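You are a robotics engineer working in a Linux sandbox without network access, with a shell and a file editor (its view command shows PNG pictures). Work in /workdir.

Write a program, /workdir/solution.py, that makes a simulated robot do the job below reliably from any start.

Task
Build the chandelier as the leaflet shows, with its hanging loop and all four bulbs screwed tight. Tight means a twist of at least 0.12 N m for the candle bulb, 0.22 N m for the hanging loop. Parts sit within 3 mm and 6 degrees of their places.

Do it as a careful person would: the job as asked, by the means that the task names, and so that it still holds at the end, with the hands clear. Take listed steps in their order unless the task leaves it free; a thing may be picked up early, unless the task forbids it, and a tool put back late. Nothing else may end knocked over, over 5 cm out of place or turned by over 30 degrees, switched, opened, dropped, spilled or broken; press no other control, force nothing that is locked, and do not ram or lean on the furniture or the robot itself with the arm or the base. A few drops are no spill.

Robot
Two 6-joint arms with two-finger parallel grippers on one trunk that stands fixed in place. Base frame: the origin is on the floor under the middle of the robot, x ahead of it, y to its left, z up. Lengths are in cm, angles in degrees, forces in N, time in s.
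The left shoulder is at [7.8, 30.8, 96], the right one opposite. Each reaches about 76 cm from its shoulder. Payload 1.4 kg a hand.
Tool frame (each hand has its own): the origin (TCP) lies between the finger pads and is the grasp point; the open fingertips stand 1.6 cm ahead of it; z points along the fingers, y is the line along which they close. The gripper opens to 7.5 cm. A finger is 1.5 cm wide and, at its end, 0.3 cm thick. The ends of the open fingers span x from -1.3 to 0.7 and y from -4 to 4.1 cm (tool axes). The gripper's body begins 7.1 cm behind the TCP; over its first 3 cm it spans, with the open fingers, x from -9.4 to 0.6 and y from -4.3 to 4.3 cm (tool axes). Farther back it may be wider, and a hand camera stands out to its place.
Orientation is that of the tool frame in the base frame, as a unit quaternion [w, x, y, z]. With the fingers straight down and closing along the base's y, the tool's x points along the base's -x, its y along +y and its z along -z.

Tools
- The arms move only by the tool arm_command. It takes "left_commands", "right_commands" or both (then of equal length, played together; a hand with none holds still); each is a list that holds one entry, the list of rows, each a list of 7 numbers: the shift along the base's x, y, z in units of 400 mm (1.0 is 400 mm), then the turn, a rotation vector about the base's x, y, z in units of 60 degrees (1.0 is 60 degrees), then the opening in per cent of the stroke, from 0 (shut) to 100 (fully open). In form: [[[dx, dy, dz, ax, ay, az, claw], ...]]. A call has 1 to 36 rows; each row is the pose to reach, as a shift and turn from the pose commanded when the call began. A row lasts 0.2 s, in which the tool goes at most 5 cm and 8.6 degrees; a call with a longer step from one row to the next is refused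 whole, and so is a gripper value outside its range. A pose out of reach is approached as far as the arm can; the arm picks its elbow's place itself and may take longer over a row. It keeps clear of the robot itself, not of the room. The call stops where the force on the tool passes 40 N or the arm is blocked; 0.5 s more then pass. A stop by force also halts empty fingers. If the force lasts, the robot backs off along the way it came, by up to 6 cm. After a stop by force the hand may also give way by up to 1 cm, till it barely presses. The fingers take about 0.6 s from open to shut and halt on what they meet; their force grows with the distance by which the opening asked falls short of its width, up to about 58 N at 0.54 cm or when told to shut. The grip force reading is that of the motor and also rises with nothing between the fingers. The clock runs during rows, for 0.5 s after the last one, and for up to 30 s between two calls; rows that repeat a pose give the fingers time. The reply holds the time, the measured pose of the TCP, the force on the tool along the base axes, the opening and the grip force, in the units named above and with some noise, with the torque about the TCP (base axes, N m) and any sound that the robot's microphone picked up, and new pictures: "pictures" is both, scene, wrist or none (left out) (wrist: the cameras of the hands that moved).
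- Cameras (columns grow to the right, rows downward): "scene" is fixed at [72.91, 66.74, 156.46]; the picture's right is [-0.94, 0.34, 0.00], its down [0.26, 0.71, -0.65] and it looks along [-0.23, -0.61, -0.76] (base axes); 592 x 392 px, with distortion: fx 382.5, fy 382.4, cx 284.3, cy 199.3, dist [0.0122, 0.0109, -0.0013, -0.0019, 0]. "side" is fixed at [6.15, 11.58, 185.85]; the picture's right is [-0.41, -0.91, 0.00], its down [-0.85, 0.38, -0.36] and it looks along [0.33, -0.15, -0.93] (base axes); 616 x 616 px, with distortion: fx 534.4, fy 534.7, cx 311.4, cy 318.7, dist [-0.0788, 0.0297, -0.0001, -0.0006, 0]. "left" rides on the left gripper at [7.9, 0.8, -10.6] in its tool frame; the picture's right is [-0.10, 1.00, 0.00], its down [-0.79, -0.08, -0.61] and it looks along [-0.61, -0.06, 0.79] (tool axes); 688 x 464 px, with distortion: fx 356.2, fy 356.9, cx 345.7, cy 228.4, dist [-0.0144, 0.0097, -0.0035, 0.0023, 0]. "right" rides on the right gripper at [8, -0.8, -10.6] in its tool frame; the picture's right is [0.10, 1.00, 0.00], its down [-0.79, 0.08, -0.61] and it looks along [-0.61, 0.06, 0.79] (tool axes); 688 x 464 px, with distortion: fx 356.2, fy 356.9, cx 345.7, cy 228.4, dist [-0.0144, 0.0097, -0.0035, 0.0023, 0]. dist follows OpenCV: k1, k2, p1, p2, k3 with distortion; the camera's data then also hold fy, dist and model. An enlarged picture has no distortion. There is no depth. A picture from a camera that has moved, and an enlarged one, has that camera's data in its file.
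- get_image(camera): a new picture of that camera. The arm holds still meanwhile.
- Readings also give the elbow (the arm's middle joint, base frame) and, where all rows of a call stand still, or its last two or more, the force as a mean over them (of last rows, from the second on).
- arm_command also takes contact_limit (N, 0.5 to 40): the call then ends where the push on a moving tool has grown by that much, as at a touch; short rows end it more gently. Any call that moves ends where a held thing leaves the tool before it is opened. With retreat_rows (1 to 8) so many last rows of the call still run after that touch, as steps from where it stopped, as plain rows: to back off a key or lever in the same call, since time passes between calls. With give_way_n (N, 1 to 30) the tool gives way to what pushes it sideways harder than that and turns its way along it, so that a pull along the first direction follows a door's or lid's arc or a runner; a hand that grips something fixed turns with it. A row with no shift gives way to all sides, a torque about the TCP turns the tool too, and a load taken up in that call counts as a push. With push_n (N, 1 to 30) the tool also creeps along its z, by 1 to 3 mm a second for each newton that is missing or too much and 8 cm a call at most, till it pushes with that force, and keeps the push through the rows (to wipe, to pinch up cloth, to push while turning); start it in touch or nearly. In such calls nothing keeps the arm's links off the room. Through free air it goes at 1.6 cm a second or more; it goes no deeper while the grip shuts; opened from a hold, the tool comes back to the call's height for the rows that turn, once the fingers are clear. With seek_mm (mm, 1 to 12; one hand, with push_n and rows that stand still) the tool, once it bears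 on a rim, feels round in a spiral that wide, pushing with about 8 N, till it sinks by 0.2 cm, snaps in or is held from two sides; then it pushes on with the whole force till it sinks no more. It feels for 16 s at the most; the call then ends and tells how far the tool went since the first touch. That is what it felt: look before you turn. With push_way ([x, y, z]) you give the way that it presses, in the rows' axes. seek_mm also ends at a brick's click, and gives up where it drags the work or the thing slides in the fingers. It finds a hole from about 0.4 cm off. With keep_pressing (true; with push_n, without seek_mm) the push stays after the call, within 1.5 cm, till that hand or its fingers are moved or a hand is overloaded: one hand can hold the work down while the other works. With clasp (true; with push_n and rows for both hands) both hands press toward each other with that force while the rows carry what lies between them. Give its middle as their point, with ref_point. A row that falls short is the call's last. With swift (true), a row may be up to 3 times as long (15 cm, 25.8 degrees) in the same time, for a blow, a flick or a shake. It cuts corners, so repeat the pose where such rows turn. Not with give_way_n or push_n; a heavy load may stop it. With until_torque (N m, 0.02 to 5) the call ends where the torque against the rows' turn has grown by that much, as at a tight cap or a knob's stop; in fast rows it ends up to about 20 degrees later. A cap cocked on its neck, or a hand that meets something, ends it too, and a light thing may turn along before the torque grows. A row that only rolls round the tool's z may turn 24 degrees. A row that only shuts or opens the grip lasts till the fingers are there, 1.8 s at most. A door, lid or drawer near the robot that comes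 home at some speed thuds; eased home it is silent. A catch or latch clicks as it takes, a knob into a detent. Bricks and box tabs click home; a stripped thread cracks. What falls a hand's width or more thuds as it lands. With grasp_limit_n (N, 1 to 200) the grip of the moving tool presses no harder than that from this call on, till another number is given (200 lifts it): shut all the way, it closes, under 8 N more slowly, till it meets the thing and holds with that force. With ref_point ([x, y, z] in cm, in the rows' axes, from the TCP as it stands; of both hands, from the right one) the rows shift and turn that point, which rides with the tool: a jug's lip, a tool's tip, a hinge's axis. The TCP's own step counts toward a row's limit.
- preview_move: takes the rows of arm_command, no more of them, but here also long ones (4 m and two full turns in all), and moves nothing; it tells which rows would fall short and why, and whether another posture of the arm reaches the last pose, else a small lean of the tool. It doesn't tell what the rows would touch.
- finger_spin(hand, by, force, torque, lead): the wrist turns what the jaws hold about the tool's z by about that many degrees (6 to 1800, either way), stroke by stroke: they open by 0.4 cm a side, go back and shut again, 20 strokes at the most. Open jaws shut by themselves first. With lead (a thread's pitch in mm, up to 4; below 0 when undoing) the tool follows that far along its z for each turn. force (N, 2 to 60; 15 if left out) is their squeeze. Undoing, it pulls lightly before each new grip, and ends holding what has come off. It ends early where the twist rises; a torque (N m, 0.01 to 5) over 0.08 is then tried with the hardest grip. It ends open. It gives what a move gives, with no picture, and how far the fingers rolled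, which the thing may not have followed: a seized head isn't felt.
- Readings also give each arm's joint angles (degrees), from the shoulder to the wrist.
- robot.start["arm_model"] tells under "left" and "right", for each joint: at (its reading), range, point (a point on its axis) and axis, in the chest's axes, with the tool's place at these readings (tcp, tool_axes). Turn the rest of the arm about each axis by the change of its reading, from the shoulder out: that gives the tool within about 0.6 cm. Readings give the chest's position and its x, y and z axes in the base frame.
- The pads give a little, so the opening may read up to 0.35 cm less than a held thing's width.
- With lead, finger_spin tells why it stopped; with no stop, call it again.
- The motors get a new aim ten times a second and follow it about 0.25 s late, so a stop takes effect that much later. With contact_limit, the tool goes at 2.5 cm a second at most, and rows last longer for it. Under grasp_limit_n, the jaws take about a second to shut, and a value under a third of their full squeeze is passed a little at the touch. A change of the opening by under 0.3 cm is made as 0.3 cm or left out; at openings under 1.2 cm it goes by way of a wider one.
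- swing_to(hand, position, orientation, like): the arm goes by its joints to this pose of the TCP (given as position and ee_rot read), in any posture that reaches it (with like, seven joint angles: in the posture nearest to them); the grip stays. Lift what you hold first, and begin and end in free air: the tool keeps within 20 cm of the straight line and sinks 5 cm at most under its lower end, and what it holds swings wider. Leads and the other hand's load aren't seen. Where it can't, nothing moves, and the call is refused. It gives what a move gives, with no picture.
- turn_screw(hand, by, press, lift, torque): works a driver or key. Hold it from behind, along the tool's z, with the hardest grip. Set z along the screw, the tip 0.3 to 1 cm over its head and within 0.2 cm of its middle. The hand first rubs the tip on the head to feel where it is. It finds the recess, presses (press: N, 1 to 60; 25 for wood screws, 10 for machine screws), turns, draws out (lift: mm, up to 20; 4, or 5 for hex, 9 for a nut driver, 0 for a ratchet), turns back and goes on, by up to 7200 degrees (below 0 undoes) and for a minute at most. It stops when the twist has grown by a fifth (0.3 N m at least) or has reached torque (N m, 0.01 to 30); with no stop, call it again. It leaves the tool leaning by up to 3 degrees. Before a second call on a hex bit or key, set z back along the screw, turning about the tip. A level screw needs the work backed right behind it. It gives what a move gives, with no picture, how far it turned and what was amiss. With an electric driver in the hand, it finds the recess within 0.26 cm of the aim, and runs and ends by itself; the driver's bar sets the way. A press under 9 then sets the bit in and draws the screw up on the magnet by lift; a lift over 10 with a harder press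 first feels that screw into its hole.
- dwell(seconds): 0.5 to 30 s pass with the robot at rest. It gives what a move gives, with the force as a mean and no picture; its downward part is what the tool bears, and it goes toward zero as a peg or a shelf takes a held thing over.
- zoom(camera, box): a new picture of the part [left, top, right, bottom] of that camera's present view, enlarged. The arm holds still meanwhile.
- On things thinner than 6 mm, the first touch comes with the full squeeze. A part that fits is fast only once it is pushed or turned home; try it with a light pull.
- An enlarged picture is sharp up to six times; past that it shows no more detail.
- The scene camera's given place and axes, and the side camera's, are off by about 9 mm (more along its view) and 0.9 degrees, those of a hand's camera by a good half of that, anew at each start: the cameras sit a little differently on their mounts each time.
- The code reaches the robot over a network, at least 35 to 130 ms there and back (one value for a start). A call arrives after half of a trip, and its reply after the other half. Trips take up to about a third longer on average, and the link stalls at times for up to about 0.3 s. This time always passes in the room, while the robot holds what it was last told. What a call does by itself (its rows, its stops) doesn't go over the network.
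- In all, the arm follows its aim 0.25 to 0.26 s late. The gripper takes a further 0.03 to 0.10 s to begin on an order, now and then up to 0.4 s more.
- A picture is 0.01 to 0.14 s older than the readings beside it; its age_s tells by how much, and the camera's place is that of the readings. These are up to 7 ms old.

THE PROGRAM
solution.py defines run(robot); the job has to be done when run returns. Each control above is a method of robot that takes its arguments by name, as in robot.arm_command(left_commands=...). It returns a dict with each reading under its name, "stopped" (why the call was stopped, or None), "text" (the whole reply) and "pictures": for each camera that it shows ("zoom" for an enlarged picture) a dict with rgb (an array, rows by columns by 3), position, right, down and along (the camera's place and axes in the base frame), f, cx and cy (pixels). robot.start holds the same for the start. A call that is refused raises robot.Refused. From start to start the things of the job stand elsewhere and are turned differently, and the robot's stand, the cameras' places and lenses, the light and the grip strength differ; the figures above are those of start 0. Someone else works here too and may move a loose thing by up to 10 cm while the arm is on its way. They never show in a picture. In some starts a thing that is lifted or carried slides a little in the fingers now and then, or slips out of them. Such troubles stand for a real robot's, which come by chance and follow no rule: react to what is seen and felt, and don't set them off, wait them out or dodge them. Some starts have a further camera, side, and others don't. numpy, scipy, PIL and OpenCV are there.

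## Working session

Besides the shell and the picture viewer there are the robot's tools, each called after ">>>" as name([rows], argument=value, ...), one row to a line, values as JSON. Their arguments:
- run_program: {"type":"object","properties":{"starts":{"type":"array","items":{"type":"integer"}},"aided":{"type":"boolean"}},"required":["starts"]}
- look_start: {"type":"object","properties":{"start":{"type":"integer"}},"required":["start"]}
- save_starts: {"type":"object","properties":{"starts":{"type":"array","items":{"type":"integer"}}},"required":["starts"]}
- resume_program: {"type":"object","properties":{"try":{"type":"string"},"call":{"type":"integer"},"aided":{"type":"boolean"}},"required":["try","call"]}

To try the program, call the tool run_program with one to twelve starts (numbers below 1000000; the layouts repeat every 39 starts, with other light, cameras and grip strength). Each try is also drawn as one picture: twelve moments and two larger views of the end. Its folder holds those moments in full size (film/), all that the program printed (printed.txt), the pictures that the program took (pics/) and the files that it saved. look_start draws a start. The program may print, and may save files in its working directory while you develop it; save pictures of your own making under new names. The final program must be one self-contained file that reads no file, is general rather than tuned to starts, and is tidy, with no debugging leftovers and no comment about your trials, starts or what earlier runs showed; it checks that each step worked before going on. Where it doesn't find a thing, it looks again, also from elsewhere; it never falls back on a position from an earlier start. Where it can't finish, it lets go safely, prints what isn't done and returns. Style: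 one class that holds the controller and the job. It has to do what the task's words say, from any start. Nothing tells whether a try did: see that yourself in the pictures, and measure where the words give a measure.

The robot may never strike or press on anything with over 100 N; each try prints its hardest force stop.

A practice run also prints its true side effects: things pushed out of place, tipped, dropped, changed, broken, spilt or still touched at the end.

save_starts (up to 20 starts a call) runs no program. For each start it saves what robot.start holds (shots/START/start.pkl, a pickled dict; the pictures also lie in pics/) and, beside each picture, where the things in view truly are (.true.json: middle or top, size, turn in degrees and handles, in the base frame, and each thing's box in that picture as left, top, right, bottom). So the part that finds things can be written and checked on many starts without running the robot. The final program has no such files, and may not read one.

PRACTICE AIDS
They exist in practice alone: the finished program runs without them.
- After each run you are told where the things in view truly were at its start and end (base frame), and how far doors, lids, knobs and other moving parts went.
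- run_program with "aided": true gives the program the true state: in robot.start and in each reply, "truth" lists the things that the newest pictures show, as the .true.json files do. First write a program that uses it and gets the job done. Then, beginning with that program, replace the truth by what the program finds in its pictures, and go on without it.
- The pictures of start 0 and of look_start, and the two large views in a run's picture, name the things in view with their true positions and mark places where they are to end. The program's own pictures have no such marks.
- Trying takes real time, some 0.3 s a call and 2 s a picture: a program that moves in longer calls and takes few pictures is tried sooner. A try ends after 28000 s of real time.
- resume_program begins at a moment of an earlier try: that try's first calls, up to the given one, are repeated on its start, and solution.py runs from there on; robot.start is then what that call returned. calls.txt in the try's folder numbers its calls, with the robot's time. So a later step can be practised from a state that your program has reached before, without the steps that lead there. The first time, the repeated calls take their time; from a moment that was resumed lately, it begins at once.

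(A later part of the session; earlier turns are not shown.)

```bash
cd /workdir; cat src/j_plan.py
```

```text
    # ------------------------------------------------------------ planning

    def rooms(self, hand, joints, tool_balls, obstacles):
        """For each posture, the room that the arm has to the table's top, to its ends and to each obstacle."""
        arm, table = self.arms[hand], self.table
        centres, radii = arm_balls(hand, joints, arm.errors, tool_balls)
        ends = np.minimum(centres[..., 1] - table.right, table.left - centres[..., 1]) + 1.5
        return np.c_[(centres[..., 2] - table.top - radii).min(1), (ends - radii).min(1),
                     clearances(centres, radii, [arm.trunk, *obstacles])]

    def stand_costs(self, hand, tools, lifts, opening, obstacles, least=0.3, costs=0.0):
        """What it costs the hand to be at each pose, at each of the lifts above it: infinite where it cannot."""
        costs = np.broadcast_to(costs, tools.shape[:-2]).astype(float).ravel()
        flat, balls = tools.reshape(-1, 4, 4), hand_balls(min(opening, STROKE))
        postures = np.zeros((len(lifts), len(flat), 6))
        for lift, joints in zip(lifts, postures):
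            some = np.isfinite(costs)
            joints[some] = readings_for(hand, raised(flat[some], lift), self.arms[hand].errors)
            room = joint_room(joints[some])
            costs[some] += np.where(room > 2, 3 * np.exp(-np.abs(room) / 7) / len(lifts), np.inf)
        for joints in postures:
            some = np.isfinite(costs)
            if some.any():
                rooms = self.rooms(hand, joints[some], balls, obstacles) - least
                rooms[:, 0] += 0.2
                crowding = np.exp(-np.abs(rooms) / 0.6) @ np.r_[1.0, np.full(rooms.shape[1] - 1, 3.0)]
                costs[some] += np.where(rooms.min(1) > 0, crowding, np.inf)
        return costs.reshape(tools.shape[:-2])

    def pick_costs(self, hand, item, frames, obstacles):
        """For a thing at each of these poses: the cost of each grasp, and the opening that it takes."""
        grasps = grasps_of(item.kind)
        tools = frames[..., None, None, None, :, :] @ grasps.tools
        steep = np.where(tools[..., 2, 2] < -0.5, grasps.costs, np.inf)
        costs, openings, width = np.full(steep.shape, np.inf), np.zeros(steep.shape), girth(item.kind, item.frame)
        for extra, least, penalty in ((2.4, 0.3, 0.0), (1.1, 0.3, 1.0), (0.6, -0.15, 8.0)):
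            open_to = np.where(costs > penalty + 1.5, steep + penalty, np.inf)
            if penalty < 2 or costs.min() > penalty:
                these = self.stand_costs(hand, tools, (0, hover_over(item)), width + extra, obstacles, least, open_to)
                costs, openings = np.minimum(costs, these), np.where(these < costs, width + extra, openings)
        return costs, openings

    def ease(self, item, obstacles):
        """The cost of the best grasp of a thing by either hand."""
        return min(self.pick_costs(hand, item, item.frame, obstacles)[0].min() for hand in SIDE)

    def seat_costs(self, hand, place, frame, obstacles):
        """For a seat at this pose and each grasp: the cost, the drop, and the yaw by which the part is turned there."""
        grasps = grasps_of(place.kind)
        tools, opening = frame @ grasps.tools, girth(place.kind, frame) + 1.2
        sensible = np.isfinite(grasps.costs).any(-1, keepdims=True) & (np.abs(TILTS[:, None]) <= 90)
        above = self.stand_costs(hand, tools, [place.mouth + HOVER], opening, obstacles, costs=np.where(sensible, 0, np.inf))
        costs = np.array([self.stand_costs(hand, tools, [drop], opening, obstacles, costs=above) + 0.25 * drop
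                          for drop in place.drops])
        costs, drops = costs.min(0), np.array(place.drops)[costs.argmin(0)]
        if place.kind is ARM:
            return costs, drops, np.zeros(costs.shape)
        best = np.broadcast_to(costs.argmin(-1)[..., None], costs.shape)
        return np.take_along_axis(costs, best, -1), np.take_along_axis(drops, best, -1), YAWS[best] - YAWS

    def others(self, item):
        return [other for other in self.things if other is not item]

    def seat_pose(self, place, site=None):
        """Where a seat is, or would be with the hub at a site."""
        if site is None:
            return self.base_of(place).frame @ place.frame
        return (site @ place.base.frame if place.base else site) @ place.frame

    def built(self, site, sort=None):
        """The chandelier at a site as it stands when the turn of this kind has come."""
        steps = itertools.takewhile(lambda step: step[0].kind is not sort, self.steps)
        return [thing(HUB, site)] + [thing(place.kind, self.seat_pose(place, site)) for step in steps for place in step]

    def choose(self, items, places):
        """The best way to bring one of these parts to one of these empty seats, such that the others stay possible."""
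        sort = places[0].kind
        plans = [[Record(cost=np.inf, item=item, seat=place) for place in places] for item in items]
        for hand in SIDE:
            picks = [self.pick_costs(hand, item, item.frame, self.others(item)) for item in items]
            fixed = [item for item in self.things if item.kind is not sort or item.seat]
            for column, place in enumerate(places if any(np.isfinite(pick[0]).any() for pick in picks) else ()):
                costs, drops, yaws = self.seat_costs(hand, place, self.seat_pose(place), fixed)
                for row, (pick, openings) in enumerate(picks):
                    total = pick + costs + 0.3 * self.arms[hand].parked + (items[row].seat.effort if items[row].seat else 0)
                    total += self.setbacks * (self.random.uniform(0, 1.5, len(YAWS)) + self.random.uniform())
                    best, plan = np.unravel_index(total.argmin(), total.shape), plans[row][column]
                    if total[best] < plan.cost:
                        vars(plan).update(cost=total[best], hand=hand, grasp=grasps_of(sort).tools[best],
                                          opening=openings[best], drop=drops[best], yaw=yaws[best])
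        pairs = zip(*linear_sum_assignment([[min(plan.cost, 40) for plan in row] for row in plans]))
        return min((plans[row][column] for row, column in pairs), key=lambda plan: plan.cost)

    def choose_spot(self, item, places, site, reserved=()):
        """The best way to set a part down elsewhere, from where it can be brought to one of the seats."""
        sort, grasps = item.kind, grasps_of(item.kind)
        later = [other for other in self.others(item) if other is not self.hub and not other.seat] + self.built(site, sort)
        around = later + self.group()
        fixed = [other for other in later if other.kind is not sort]
        picks = {hand: self.pick_costs(hand, item, item.frame, self.others(item)) for hand in SIDE}
        usable = {hand: np.min([self.seat_costs(hand, place, self.seat_pose(place, site), fixed)[0] for place in places], 0)
                  for hand in SIDE}
        hands = [hand for hand in SIDE if np.isfinite(picks[hand][0]).any()]
        rest = min(sort.rests + sort.fallen, key=lambda rest: abs(rest[2, 2] - item.frame[2, 2]))
        turns = about(2, [0.0] if is_round(sort, rest) else YAWS)
        grid = np.mgrid[self.table.near + 7:62:2.0, self.table.right + 9:self.table.left - 9:2.0].reshape(2, -1).T
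        grid = np.c_[grid, np.full(len(grid), TABLE)]
        size = np.linalg.norm(carry(rest, sort.shape.skin)[:, :2], axis=1).max()
        room = clearances(grid[:, None] + 2 * Z, np.array([size]), [*around, *reserved, *self.built(site)]).min(1)
        reach = {hand: np.linalg.norm(grid - foot(hand) * (1, 1, 0) - TABLE * Z, axis=1) for hand in SIDE}
        worth = np.where(room > 1.2, 4 * np.exp(-np.abs(room) / 2), np.inf) + np.linalg.norm(grid - middle_of(item), axis=1) / 40
        for some in (hands, [hand for hand in SIDE if np.isfinite(usable[hand]).any()]):
            worth += np.min([((reach[hand] - 38) / 14) ** 4 for hand in some] or [np.inf], 0)
        best = Record(cost=np.inf)
        for count in range(24):
            spot = worth.argmin()
            if np.isinf(worth[spot]) or best.cost < 6 + count / 2 and count > 3:
                break
            frames = poses(grid[spot], turns) @ rest
            there = {hand: self.pick_costs(hand, item, frames, around)[0] for hand in SIDE}
            onward = np.min([(there[hand] + usable[hand]).reshape(len(frames), -1).min(1) for hand in SIDE], 0)
            for hand in hands:
                put = there[hand] if sort.period else there[hand].min(-1, keepdims=True)
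                total = picks[hand][0] + put + np.minimum(onward, 30)[:, None, None, None] + worth[spot]
                index = np.unravel_index(total.argmin(), total.shape)
                if total[index] < best.cost:
                    spin = 0 if sort.period else YAWS[there[hand][index[:3]].argmin()] - YAWS[index[3]]
                    best = Record(cost=total[index], item=item, hand=hand, grasp=grasps.tools[index[1:]],
                                  opening=picks[hand][1][index[1:]], holder=None,
                                  goal=frames[index[0]] @ pose(axes=turn(Z * spin)))
            worth[np.linalg.norm(grid - grid[spot], axis=1) < 5] = np.inf
        return best

    def choose_lookout(self, hand, place, over, ahead):
        """Where, near its pose over a seat, the hand's camera sees most of that seat past the held part."""
        arm, aside = self.arms[hand], np.cross(Z, ahead)
        others, mount = self.others(arm.item), nudge(MOUNT[hand], arm.errors[15:])
        steps = np.array([np.r_[side * aside - back * ahead + lift * Z, dip * aside]
                          for back, side, lift, dip in itertools.product((0, 2.5, 5, 7.5), (0, -3, 3), (0, 3, -2, -4), (0, 25))
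                          if lift >= -0.6 * back * (back > 4)])
        costs = np.linalg.norm(steps * ([0.12] * 3 + [0.07] * 3), axis=1)
        halfway, tools = (np.array([nudge(over, step * share) for step in steps]) for share in (0.5, 1.0))
        costs[np.isinf(self.stand_costs(hand, halfway, [0], 3.4, others))] = np.inf
        costs = self.stand_costs(hand, tools, [0], 3.4, others, 0.5, costs)
        for k in np.flatnonzero(np.isfinite(costs)):
            view = Record(**{**vars(arm.lens), "frame": tools[k] @ mount, "mount": mount, "opening": 3.4})
            block_view(view, others + [thing(arm.item.kind, tools[k] @ arm.held)])
            for part in self.group(self.base_of(place)):
                costs[k] -= (4 if part.kind is SLEEVE else 2) * outline(view, part.shape, part.frame, part).share
        return tools[costs.argmin()]

    def choose_strokes(self, sort, frame, obstacles):
        """The hand and tilt that turn a standing part about its axis best, and the yaws that the strokes may take."""
        yaws, opening = np.arange(0, 360, 5.0), 2 * np.abs(sort.shape.skin[:, :2]).max() + 1.6
        tilts = np.array([0.0, -8, 8, -16, 16, -25, 25, -35, 35])
        tools, best = turning_tools(sort, frame, yaws, tilts[:, None]), Record(cost=np.inf)
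        for hand in SIDE:
            low = self.stand_costs(hand, tools, [0], opening, obstacles, 0.5)
            entries = self.stand_costs(hand, tools, [4.5], opening, obstacles, costs=low)
            for tilt, costs, entry in zip(tilts, low, entries):
                order = np.roll(np.arange(len(yaws)), -np.isinf(costs).argmax())
                for possible, run in itertools.groupby(order, lambda k: np.isfinite(costs[k])):
                    run = list(run)
                    cost = 100 / len(run) + abs(tilt) / 10 + 0.2 * entry[run].min() + 0.3 * self.arms[hand].parked
                    cost += 3 * (5 * len(run) <= sort.period)
                    if possible and len(run) > 8 and cost < best.cost:
                        best = Record(cost=cost, hand=hand, tilt=tilt, opening=opening, low=yaws[run[0]],
                                      high=yaws[run[0]] + 5 * (len(run) - 1), entry=yaws[run[0]] + 5 * entry[run].argmin())
        return best

    def choose_slide(self, site):
        """The best way to slide the hub to a site, and the poses that it passes."""
        hub, best = self.hub, Record(cost=np.inf)
        fixed = [item for item in self.others(hub) if item.kind is ARM or not item.kind.grips]
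        step = gap(site, hub.frame)
        for hand in SIDE:
            pick, openings = self.pick_costs(hand, hub, hub.frame, self.others(hub))
            for angle in wrap(step[5], 90) + np.array([-90, 0, 90]):
                frames = np.array([nudge(hub.frame, np.r_[step[:2], 0, 0, 0, angle] * share) for share in np.linspace(0, 1, 5)])
                total = pick + abs(angle) / 60
                for frame in frames[1:]:
                    total = self.stand_costs(hand, frame @ grasps_of(HUB).tools, (0, 3), 3.4, fixed, 1.0, total)
                index = np.unravel_index(total.argmin(), total.shape)
                if total[index] < best.cost:
                    best = Record(cost=total[index], item=hub, hand=hand, grasp=grasps_of(HUB).tools[index],
                                  opening=openings[index], goal=frames[-1])
        return best

    def choose_rake(self, item):
        """The best way to press the fingertips on a part's top and draw it toward the arm."""
        top = np.r_[middle_of(item)[:2], carry(item.frame, item.shape.skin)[:, 2].max()]
        tilts, leans = np.arange(-45, 46, 7.5)[:, None, None], np.arange(-60, 61, 7.5)[:, None]
        axes, best = aim(YAWS, tilts, leans).reshape(-1, 3, 3), Record(cost=np.inf)
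        tools = poses(top - 1.6 * axes[..., 2], axes)
        for hand in SIDE:
            pull = 6 * unit((foot(hand) - top) * (1, 1, 0))
            costs = 6 * (1 + axes[:, 2, 2]) + 2 * np.abs(axes[:, 2, 0])
            for shift in (0 * pull, pull):
                costs = self.stand_costs(hand, pose(shift) @ tools, (0, 3), 0.0, self.others(item), costs=costs)
            if costs.min() < best.cost:
                best = Record(cost=costs.min(), hand=hand, tool=tools[costs.argmin()], pull=pull)
        return best

    def choose_site(self):
        """Where to build: clear of what is fixed, within easy reach, and with little to be moved for it."""
        hub, arms = self.hub, self.steps[0]
        x, y, yaw = np.mgrid[self.table.near + 9:52:1.5, -27:27.1:1.5, 0:90:15].reshape(3, -1)
        sites = np.vstack([hub.frame[None], poses(np.c_[x, y, np.full(len(x), TABLE)], about(2, yaw))])
        spokes = np.array([place.frame[:3, 0] for place in arms])
        balls = np.vstack([(0, 0, 2, 5.2), np.c_[8 * spokes + 4 * Z, [1.5] * 4], np.c_[12.6 * spokes + 3 * Z, [2.7] * 4]])
        centres = balls[:, :3] @ sites[:, :3, :3].transpose(0, 2, 1) + sites[:, None, :3, 3]
        way = sites[:, :3, 3] - hub.frame[:3, 3]
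        lane = hub.frame[:3, 3] + 2 * Z + way[:, None] * np.linspace(0.1, 1, 8)[:, None]
        around = self.others(hub)
        movable = np.array([bool(item.kind.grips) and item.kind is not ARM for item in around])
        room, lane_room = clearances(centres, balls[:, 3], around), clearances(lane, np.full(8, 5.2), around)
        lane_room[0] = FIELD_REACH
        tubes = centres[:, 5:, :2]
        reach = np.array([np.linalg.norm(tubes - foot(hand)[:2], axis=2) for hand in SIDE])
        rack = next(item for item in self.things if item.kind is ARM)
        rack_hand = int(rack.frame[1, 3] < 0)
        edge = tubes[..., 0].min(1) - self.table.near
        slack = np.r_[0.0, np.ones(len(x))]
        costs = ((np.maximum(reach.min(0) - 41, 0) / 4) ** 2).sum(1) + ((np.maximum(reach[rack_hand] - 48, 0) / 5) ** 2).sum(1)
        costs += (np.maximum(24 - tubes[..., 0], 0) ** 2).sum(1) / 12 + 3 * np.exp(-np.abs(room[:, ~movable].min(1)) / 1.5)
        costs += (np.minimum(room - 1.5, lane_room - 1.2)[:, movable] < 0).sum(1) + slack * (3 + np.linalg.norm(way, axis=1) / 20)
        costs[(edge < 1.3 + 1.5 * slack) | (room[:, ~movable].min(1) < 0.5 + slack) | (lane_room[:, ~movable].min(1) < 0.3)] = np.inf
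        fixed = [item for item, loose in zip(around, movable) if not loose]
        hand = list(SIDE)[rack_hand]
        picks = [self.pick_costs(hand, item, item.frame, [other for other in fixed if other is not item])[0]
                 for item in fixed if item.kind is ARM]
        best = Record(cost=np.inf, start=None)
        for _ in range(12):
            index = costs.argmin()
            if costs[index] >= best.cost:
                break
            site, cost = sites[index], costs[index]
            costs[(np.linalg.norm(way - way[index], axis=1) < 2.5) & (np.abs(wrap(np.r_[1e3, yaw] - np.r_[1e3, yaw][index], 90)) < 16) & (slack == slack[index])] = np.inf
            built = self.built(site)
            seats = [self.seat_costs(hand, place, self.seat_pose(place, site), fixed + built[:1])[0] for place in arms]
            ways = np.array([[min((pick + seat).min(), 14) for seat in seats] for pick in picks])
            cost += 0.4 * np.maximum(ways[linear_sum_assignment(ways)] - 4, 0).sum()
            for place in (place for step in self.steps for place in step if cost < best.cost):
                frame = self.seat_pose(place, site)
                if place.thread:
                    standing = [item for item in built + fixed if length(item.frame[:3, 3] - frame[:3, 3]) > 0.1]
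                    cost += 0.2 * self.choose_strokes(place.kind, frame, standing).cost
            slide = self.choose_slide(site) if index and cost < best.cost else None
            if cost < best.cost and (not slide or np.isfinite(slide.cost)):
                best = Record(cost=cost, frame=site, start=hub.frame, stays=not index)
        return best
```

```bash
cd /workdir; cat src/k_skills.py
```

```text
    # ------------------------------------------------------------ handling

    def close_on(self, plan):
        """Go to a thing, see that it is still there, and close the fingers on it."""
        hand, item, arm = plan.hand, plan.item, self.arms[plan.hand]
        before = item.frame
        self.travel(hand, raised(before @ plan.grasp, hover_over(item)), plan.opening)
        if not self.sight_loose(self.look(hand), item):
            raise Setback(f"the {item.kind.name} is not where it was")
        if is_round(item.kind, item.frame):
            item.frame = pose(item.frame[:3, 3], before[:3, :3])
        change = gap(item.frame @ plan.grasp, before @ plan.grasp)
        if length(change[:3]) > 1.2 or length(change[3:]) > 8:
            raise Setback(f"the {item.kind.name} has moved")
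        goal = item.frame @ plan.grasp
        self.glide(hand, raised(goal, 1.5))
        self.glide(hand, goal, 0.5)
        miss = gap(self.tool(hand), goal)
        if length(miss[:2]) > 0.25 or miss[2] > 0.25:
            self.glide(hand, goal, 0.5)
        if self.tool(hand)[2, 3] > goal[2, 3] + 0.6:
            raise Setback(f"the fingers do not get down beside the {item.kind.name}")
        held = inverse(self.tool(hand)) @ item.frame
        if abs(self.grip(hand, 0.0, item.kind.squeeze) - grasps_of(item.kind).width + 0.1) > 0.45:
            self.grip(hand, plan.opening)
            raise Setback(f"the fingers have missed the {item.kind.name}")
        arm.item, arm.held = item, pose(-Y * carry(held, item.kind.grips[0][0])[1]) @ held

    def take(self, plan):
        """Pick a part up, and note how to put it back."""
        hand, item, place = plan.hand, plan.item, plan.item.seat
        self.close_on(plan)
        self.arms[hand].source = Record(hand=hand, item=item, grasp=plan.grasp, opening=plan.opening, goal=item.frame,
                                        holder=item.holder, seat=place, yaw=0.0, drop=0.0)
        item.holder = item.seat = None
        height = item.frame[2, 3] + hover_over(item) + 3.0 * (item.kind is ARM)
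        if place:
            place.part, place.done = None, False
            self.rock(hand, raised(item.frame, place.mouth + 0.4), NO_FORCE)
        self.rise(hand, height - item.frame[2, 3])

    def let_go(self, hand, widest=STROKE):
        """Open the fingers a little and rise clear of the thing."""
        arm = self.arms[hand]
        item, arm.item = arm.item, None
        self.grip(hand, min(widest, girth(item.kind, item.frame) + 1.2))
        self.rise(hand, hover_over(item))

    def set_down(self, plan):
        """Carry the held part to its goal on the table or in a holder."""
        hand, item = plan.hand, plan.item
        self.travel(hand, raised(plan.goal @ plan.grasp, 4.0))
        self.sight_held(hand, [self.look(hand)])
        goal = self.tool_for(hand, plan.goal)
        if np.isinf(self.stand_costs(hand, goal[None], (0, 2), grasps_of(item.kind).width, self.others(item), -0.3))[0]:
            goal = plan.goal @ plan.grasp
            goal = raised(goal, max(0, TABLE - carry(goal @ self.arms[hand].held, item.shape.skin)[:, 2].min()))
        self.glide(hand, raised(goal, 2.0 if plan.holder else 0.6))
        if plan.holder:
            self.rock(hand, plan.goal)
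        else:
            self.glide(hand, raised(goal, -0.15), 0.25, force=-0.8 * Z)
        item.frame, item.holder = plan.goal, plan.holder
        try:
            self.let_go(hand, plan.opening)
        finally:
            item.frame = plan.goal
        self.sight_loose(self.look(hand), item)

    def tool_for(self, hand, frame):
        """The tool's pose that puts the held thing at a pose; a round one may be turned about its own axis."""
        arm = self.arms[hand]
        tool = frame @ inverse(arm.held)
        if arm.item.kind is ARM or arm.item.kind.period and not is_upright(frame):
            return tool
        now = self.tool(hand) @ arm.held
        return pose(frame[:3, 3], swing(now[:3, 2], frame[:3, 2]) @ now[:3, :3]) @ inverse(arm.held)

    def slide_hub(self, plan):
        """Slide the hub over the table with the hand taking about half of its weight."""
        hand, arm = plan.hand, self.arms[plan.hand]
        self.close_on(plan)
        goal = plan.goal @ inverse(arm.held)
        pull = 6 * Z + 2 * unit(gap(goal, self.tool(hand))[:3] * (1, 1, 0))
        try:
            self.follow(hand, [self.joints(hand)], 6 * Z, 0.6)
            for _ in range(3):
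                self.glide(hand, goal, 1.0, force=pull, stride=1.2)
                miss = gap(goal, self.tool(hand))[:3] * (1, 1, 0)
                if length(miss) < 0.7:
                    break
                pull = 6 * Z + pull * (1, 1, 0) * 0.6 + np.minimum(1.5 * length(miss), 3) * unit(miss)
        finally:
            arm.item = None
            self.hub.frame = pose(np.r_[self.hub.frame[:2, 3], TABLE], turn(Z * heading(self.hub.frame[:3, 0])))
            self.release(hand, 4.0)
        self.rise(hand, 6.0)
        self.find_chandelier()

    def rake(self, item):
        """Draw a part that is out of reach nearer, with the shut fingers pressed on its top."""
        plan = self.choose_rake(item)
        if np.isinf(plan.cost):
            raise Setback(f"no hand can move the {item.kind.name}")
        hand, before = plan.hand, middle_of(item)
        self.travel(hand, raised(plan.tool, 3.0), 0.0)
        self.glide(hand, plan.tool, 0.5)
        try:
            self.glide(hand, raised(plan.tool, -0.3), 0.2, force=-2 * Z)
            self.glide(hand, pose(plan.pull - 0.3 * Z) @ plan.tool, 0.4, force=0.3 * plan.pull - 2 * Z)
        finally:
            item.frame = pose((gap(self.tool(hand), plan.tool)[:3]) * (1, 1, 0)) @ item.frame
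        self.rise(hand, 5.0)
        view = self.look_at(middle_of(item), 26)
        if view and self.sight_loose(view, item) and length(middle_of(item) - before) < 1.0:
            raise Setback(f"the {item.kind.name} has not come nearer")

    def aim_at(self, hand, place):
        """Look at the held part and its seat together. Returns the seat's pose as this hand sees it."""
        item, base = self.arms[hand].item, self.base_of(place)
        mouth = carry(raised(self.seat_pose(place), place.mouth), place.kind.tip)
        views = [self.look(hand), self.look(hand, (mouth + middle_of(item)) / 2, 6.5 if place.kind is ARM else 5.0)]
        if not self.sight_held(hand, views):
            raise Setback(f"the {item.kind.name} does not sit in the hand as it should")
        frame = self.sight_base(views, base, mouth)
        if frame is None:
            self.seats_in_doubt = True
            raise Setback(f"the seat of the {item.kind.name} is not where it was")
        return pose((frame @ place.frame)[:3, 3], turn(Z * heading(frame[:3, 0])) @ place.frame[:3, :3])

    def tipped(self, hand, frame, lean, shift):
        """The tool's pose that puts the held part at a pose, leant about its tip by a vector (degrees) and shifted."""
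        tip = carry(frame, self.arms[hand].item.kind.tip)
        return pose(tip + shift, turn(np.cross(Z, lean))) @ pose(-tip) @ self.tool_for(hand, frame)

    def tip_from(self, hand, frame):
        """How far the held part's tip is from where it would be with the part at a pose."""
        item = self.arms[hand].item
        return carry(item.frame, item.kind.tip) - carry(frame, item.kind.tip)

    def best_way(self, hand, mouth, ways, costs):
        """The way across a mouth along which the hand sweeps the held part best, and the part's lean for it."""
        item = self.arms[hand].item
        leans = ways * (TIPPING if item.kind.peg else -TIPPING)
        tools = np.array([self.tipped(hand, mouth, lean, 0.5 * Z) for lean in leans])
        best = self.stand_costs(hand, tools, [0], grasps_of(item.kind).width, self.others(item), -0.5, costs).argmin()
        return ways[best], leans[best]

    def touch_down(self, hand, mouth, way, lean, short, depth):
        """Set the leant part on the mouth of its seat, short of the middle. Returns the height of its tip there."""
        for _ in range(3):
            self.glide(hand, self.tipped(hand, mouth, lean, 0.5 * Z - short * way), 0.3)
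            self.glide(hand, self.tipped(hand, mouth, lean, -depth * Z - short * way), 0.2, force=-1.2 * Z)
            touch = self.tip_from(hand, mouth)
            if touch[2] < -0.6 or abs(touch @ np.cross(Z, way)) < 0.15 and abs(touch @ way + short) < 0.2:
                break
        return touch[2]

    def feel_in(self, hand, place, attempt):
        """Tip the held part, set it on the mouth of its seat short of the middle, and sweep it on while righting it.

        Its low edge dips in and so leads it to the middle. Returns the seat's pose if the part has sunk in."""
        mouth = raised(self.aim_at(hand, place), place.mouth)
        outward = unit((mouth[:3, 3] - foot(hand)) * (1, 1, 0))
        ways = about(2, np.arange(45, 360, 90)) @ mouth[:3, 0] if place.kind is ARM else about(2, YAWS[::3]) @ outward
        way, lean = self.best_way(hand, mouth, ways, 3 * np.abs(ways @ outward) + attempt * self.random.uniform(0, 2, len(ways)))
        self.glide(hand, self.tipped(hand, mouth, lean, Z - 0.25 * way), 0.6)
        mouth = raised(self.aim_at(hand, place), place.mouth)
        self.touch_down(hand, mouth, way, lean, 0.25, 0.2)
        leant, ahead, depth, push = (np.interp(range(16), (0, 5, 12, 15), values) for values in SWEEP)
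        tools = np.array([self.tipped(hand, mouth, a * lean, b * way - c * Z) for a, b, c in zip(leant, ahead, depth)])
        self.follow(hand, self.readings(hand, tools), push[:, None] * way - 1.2 * Z)
        end = self.tip_from(hand, mouth)
        if end[2] < -0.45 and length(end[:2]) < 0.45:
            return pose(end * (1, 1, 0) - place.mouth * Z) @ mouth
        return None

    def press(self, hand, mouth, lean, shift, push):
        """Press the leant part lightly toward a place at its seat's mouth. Returns where its tip has got to.

        A jolt as the thread takes may stop the arm, which then goes on."""
        tool = self.tipped(hand, mouth, lean, shift)
        try:
            self.glide(hand, tool, 0.1, force=push - 1.2 * Z)
        except Setback:
            self.glide(hand, tool, 0.1, force=push - 1.2 * Z)
        return self.tip_from(hand, mouth)

    def feel_socket(self, hand, place, attempt):
        """Set the held bulb's pin on the rim of its socket and move it across, step by step, till it drops in.

        It moves along the camera's line of sight, where the aim is least sure. Returns the seat's pose if the pin
        has sunk to where the thread begins; beside the socket it would sink further."""
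        over = self.tool_for(hand, raised(self.seat_pose(place), place.mouth + HOVER))
        ahead = unit(np.cross(over[:3, 1], Z))
        ahead *= np.copysign(1, ahead @ over[:3, :3] @ (0.3, 0, 1))
        self.glide(hand, self.choose_lookout(hand, place, over, ahead), 0.8)
        mouth = raised(self.aim_at(hand, place), place.mouth)
        self.glide(hand, over, 0.8)
        mouth = pose((0.0, 0.0, 0.25, -0.25, 0.0)[attempt] * np.cross(Z, ahead)) @ mouth
        way, lean = self.best_way(hand, mouth, np.array([ahead, -ahead]), np.roll((0.0, 5.0), attempt))
        rim = self.touch_down(hand, mouth, way, lean, 0.6, 0.45)
        if rim < -0.5:
            return None
        for along in (-0.25, 0.0, 0.25, 0.55):
            tip = self.press(hand, mouth, lean, along * way + (rim - 0.3) * Z, 0.8 * way)
            if tip[2] < rim - 0.22:
                break
        tip = self.press(hand, mouth, 0 * lean, tip * (1, 1, 0) + (rim - 0.8) * Z, NO_FORCE)
        if 0.36 < rim - tip[2] < 0.92 and length(tip[:2]) < 0.8:
            return pose(tip * (1, 1, 0) - place.mouth * Z) @ mouth
        return None

    def rock(self, hand, frame, force=-2.5 * Z):
        """Take the held part up or down to a pose, rocking it less and less so that it does not bind."""
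        height = self.tip_from(hand, frame)[2]
        shares = np.linspace(1, 0, 20)
        leans = about(2, 1080 * shares) @ X * 2.0 * np.minimum(2 * shares, 1)[:, None]
        tools = [self.tipped(hand, frame, lean, height * max(2 * share - 1, 0) * Z) for lean, share in zip(leans, shares)]
        self.follow(hand, self.readings(hand, np.array(tools)), force)

    def lower(self, hand, place, goal):
        """Take a part that has entered its seat on down to a pose. Returns whether it may be let go there."""
        if not place.thread and place.kind is not ARM:
            self.glide(hand, self.tool_for(hand, goal), 0.8, force=-0.5 * Z)
        for _ in range(2):
            if self.tip_from(hand, goal)[2] > 0.4:
                self.rock(hand, goal)
        miss = self.tip_from(hand, goal)
        return miss[2] < 0.6 and length(miss[:2]) < 0.6 if place.kind is ARM else miss[2] < 0.6 + place.mouth / 2

    def insert(self, plan):
        """Bring the held part to its seat and let it go there."""
        hand, place, item = plan.hand, plan.seat, plan.item
        turned = pose(axes=turn(Z * plan.yaw))
        self.travel(hand, raised(self.seat_pose(place) @ turned @ plan.grasp, place.mouth + HOVER))
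        for attempt in range(5):
            frame = (self.feel_socket if place.kind is BULB else self.feel_in)(hand, place, attempt)
            if frame is not None and self.lower(hand, place, raised(frame, plan.drop)):
                break
            self.draw_back(hand)
        else:
            self.seats_in_doubt = True
            raise Setback(f"the {place.kind.name} does not go onto its seat")
        axes = frame[:3, :3] if place.kind is ARM else turn(Z * heading(item.frame[:3, 0]))
        self.follow(hand, [self.joints(hand)], -0.5 * Z, 0.3)
        try:
            self.let_go(hand)
        finally:
            item.frame = pose(self.seat_pose(place)[:3, 3] + plan.drop * bool(place.thread) * Z, axes)
            item.seat, place.part, place.turned = place, item, 0.0

    def twist(self, hand):
        """The torque (N m) that holds the hand back in a clockwise turn, beyond its own friction."""
        return self.state[hand + "_torque"][2] - WRIST_DRAG

    def circle(self, plan, item, yaw, force=None):
        """Take the hand round the axis of a standing part to a yaw."""
        yaws = np.linspace(plan.yaw, yaw, int(abs(yaw - plan.yaw) / 7) + 2)[1:]
        tools, plan.yaw = turning_tools(item.kind, item.frame, yaws, plan.tilt), yaw
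        self.follow(plan.hand, readings_for(plan.hand, tools, self.arms[plan.hand].errors), force)

    def stroke(self, plan, item):
        """Grip a part on its thread and turn it as far as the hand can. Returns whether it has got tight.

        As it comes home the steps get smaller, and the hand presses so that the table holds the chandelier."""
        hand, place, thread = plan.hand, item.seat, item.seat.thread
        floor = self.seat_pose(place)[2, 3]
        try:
            if self.grip(hand, 0.0, thread.squeeze) < item.kind.grips[0][2] - 0.8:
                raise Setback(f"the fingers have missed the {item.kind.name}")
            while plan.yaw > plan.low:
                step = min(plan.yaw - plan.low, 4 if plan.firm else np.clip(thread.home - 60 - place.turned, 10, 65))
                sink = np.clip(item.frame[2, 3] - floor, 0, step / 360 * thread.pitch)
                item.frame = raised(spun(item.frame, item.frame[:3, 3], -step), -sink)
                place.turned += step
                self.circle(plan, item, plan.yaw - step, -(50 if plan.firm else 25) * thread.twist * Z)
                twist = self.twist(hand)
                plan.firm = plan.firm + 1 if twist > 0.11 else 0
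                if plan.firm > 1 and twist > thread.twist + max(0.06, 0.28 - 0.04 * plan.firm):
                    return True
            return False
        finally:
            self.release(hand, plan.opening)

    def screw(self, item):
        """Turn a part that stands on its thread, stroke by stroke. Returns whether it has got tight."""
        plan, place = self.choose_strokes(item.kind, item.frame, self.others(item)), item.seat
        if np.isinf(plan.cost):
            raise Setback(f"no hand can turn the {item.kind.name}")
        plan.yaw, plan.firm, limit, tight = plan.entry, 0, place.turned + 2100, False
        self.travel(plan.hand, raised(turning_tools(item.kind, item.frame, plan.yaw, plan.tilt), 4.5), plan.opening)
        if self.height_of(self.look(plan.hand), item) is None and self.setbacks < 2:
            raise Setback(f"the {item.kind.name} does not show on its thread")
        self.glide(plan.hand, turning_tools(item.kind, item.frame, plan.yaw, plan.tilt), 0.8)
        while not tight and place.turned < limit:
            start = plan.high - ((plan.high - heading(item.frame[:3, 0])) % 180 if item.kind.period else 0)
            self.circle(plan, item, start if start > plan.low + 15 else plan.high)
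            tight = self.stroke(plan, item)
        self.circle(plan, item, plan.entry)
        self.rise(plan.hand, 5.5)
        return tight
```

```bash
cd /workdir; cat src/l_job.py
```

```text
    # ------------------------------------------------------------ the steps

    def set_aside(self, item, places, site, reserved=()):
        plan = self.choose_spot(item, places, site, reserved)
        if np.isfinite(plan.cost):
            self.take(plan)
            self.set_down(plan)
            return
        view = self.look_at(middle_of(item), 26)
        if view and not self.sight_loose(view, item):
            raise Setback(f"the {item.kind.name} is not where it was")
        if np.isfinite(self.ease(item, self.others(item))):
            raise Setback(f"there is no better place for the {item.kind.name}")
        self.rake(item)

    def in_the_way(self, site, lane):
        """The loose parts that lie where the chandelier is to stand or pass, or that it would put out of reach."""
        whole, found = self.built(site), []
        for step in self.steps[1:]:
            then = self.built(site, step[0].kind)
            for item in (item for item in self.things if item.kind is step[0].kind):
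                touches = max(overlap(item, other) for other in then + whole[:5] + lane) > -1.0
                if not touches and length(middle_of(item) - site[:3, 3]) < 28:
                    rest = [other for other in self.others(item) if other is not self.hub and other.kind is not ARM]
                    touches = self.ease(item, rest + then) > self.ease(item, rest) + 3.5
                if touches:
                    found.append((item, step))
        return found

    def make_room(self):
        """One move toward a hub that stands at its site with nothing in the way. Returns whether all is ready."""
        if not self.comb([HUB, ARM], np.array([35.0, 0.0, TABLE])):
            raise Setback("the hub or an arm is not to be found")
        self.hub = next(item for item in self.things if item.kind is HUB)
        site = self.site = self.site if self.site and self.site.start is self.hub.frame else self.choose_site()
        if np.isinf(site.cost):
            raise Setback("there is no room to build the chandelier")
        count = 0 if site.stays else int(length(site.frame[:3, 3] - self.hub.frame[:3, 3]) / 2) + 2
        lane = [thing(HUB, pose(place)) for place in np.linspace(self.hub.frame[:3, 3], site.frame[:3, 3], count)[1:]]
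        blocking = self.in_the_way(site.frame, lane)
        if blocking:
            costs = [self.ease(item, self.others(item)) + self.setbacks * self.random.uniform(0, 4) for item, _ in blocking]
            self.set_aside(*blocking[int(np.argmin(costs))], site.frame, lane)
        elif not site.stays:
            self.slide_hub(self.choose_slide(site.frame))
        return site.stays and not blocking

    def loose(self, sort):
        return [item for item in self.things if item.kind is sort and not item.seat]

    def mount(self, step):
        """One move toward a finished step: fetch a part and fit it, or see a fitted one home. Returns whether all is done.

        An arm that no hand can turn far enough for its seat gets there by way of another seat."""
        sort = step[0].kind
        if self.seats_in_doubt:
            self.find_seats()
        if all(place.done or not place.part for place in step):
            if not self.loose(sort) and not self.comb([sort], self.hub.frame[:3, 3], True):
                raise Setback(f"the next {sort.name} is not to be found")
            empty, fitted = [place for place in step if not place.part], [place.part for place in step if place.part]
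            plan = self.choose(self.loose(sort), empty)
            if sort is ARM and fitted and plan.cost > 10 + 3 * self.setbacks:
                plan = min(plan, self.choose(fitted, empty), key=lambda plan: plan.cost)
            if np.isinf(plan.cost):
                self.set_aside(plan.item, [plan.seat], self.hub.frame)
                return False
            self.take(plan)
            self.insert(plan)
            plan.seat.effort = plan.cost + 3
        self.finish(next(place for place in step if place.part and not place.done))
        return all(place.done for place in step)

    def finish(self, place):
        """See that the part on a seat is there and home, and screw it tight if it has a thread."""
        item, name = place.part, place.kind.name
        height = self.inspect(item, item.frame[2, 3] - self.seat_pose(place)[2, 3])
        if height is None:
            self.forget(item)
            if self.comb([item.kind], middle_of(item), True):
                place.part = None
                raise Setback(f"the {name} has fallen off its seat")
            self.things.append(item)
        self.draw_back(min(SIDE, key=lambda hand: self.arms[hand].parked))
        place.tries += 1
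        if place.thread:
            tight = self.screw(item)
            if not place.base:
                self.find_chandelier()
            height = self.inspect(item)
            if not tight and (height or 0) > 0.5:
                item.seat = place.part = None
            if not tight or (height or 0) > 0.3 and place.tries < 2:
                raise Setback(f"the {name} is not tight on its seat")
        elif (height or 0) > 0.15 + 0.1 * place.tries and np.isfinite(self.ease(item, self.others(item))):
            item.seat = place.part = None
            raise Setback(f"the {name} has stuck above its place")
        place.done = True

    def recover(self):
        """Get the hands empty and clear: a held part goes back to where it was, and one that has fallen is looked for."""
        for hand, arm in self.arms.items():
            item = arm.item
            if item and self.grip(hand, 0.0, item.kind.squeeze) < 0.4:
                arm.item = None
                self.forget(item)
            self.draw_back(hand)
            if arm.item:
                (self.insert if arm.source.seat else self.set_down)(arm.source)
            elif item:
                self.comb([item.kind], middle_of(item), True)

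    def persist(self, move, moves):
        """Repeat a move till it tells that its work is done, recovering from setbacks. Returns whether it has got there."""
        for _ in range(moves):
            try:
                self.recover()
                done, self.setbacks = move(), 0
                if done:
                    return True
            except Setback as trouble:
                print(f"Setback: {trouble}.")
                self.setbacks += 1
                if self.setbacks > 6:
                    break
        return False

    def leave(self):
        """Put down what is still held and take the hands away."""
        self.recover()
        for hand in SIDE:
            self.park(hand)
        return True

    def build(self):
        going = self.hub or self.persist(self.survey, 3)
        going = going and (any(place.part for place in self.steps[0]) or self.persist(self.make_room, 24))
        for step in self.steps:
            going = going and (all(place.done for place in step) or self.persist(functools.partial(self.mount, step), 20))
        self.setbacks = 0
        self.persist(self.leave, 4)
        undone = [place.kind.name for step in self.steps for place in step if not place.done]
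        print(f"Not fitted: {', '.join(undone)}." if undone else "The chandelier is built.")


def run(robot):
    Builder(robot).build()
```

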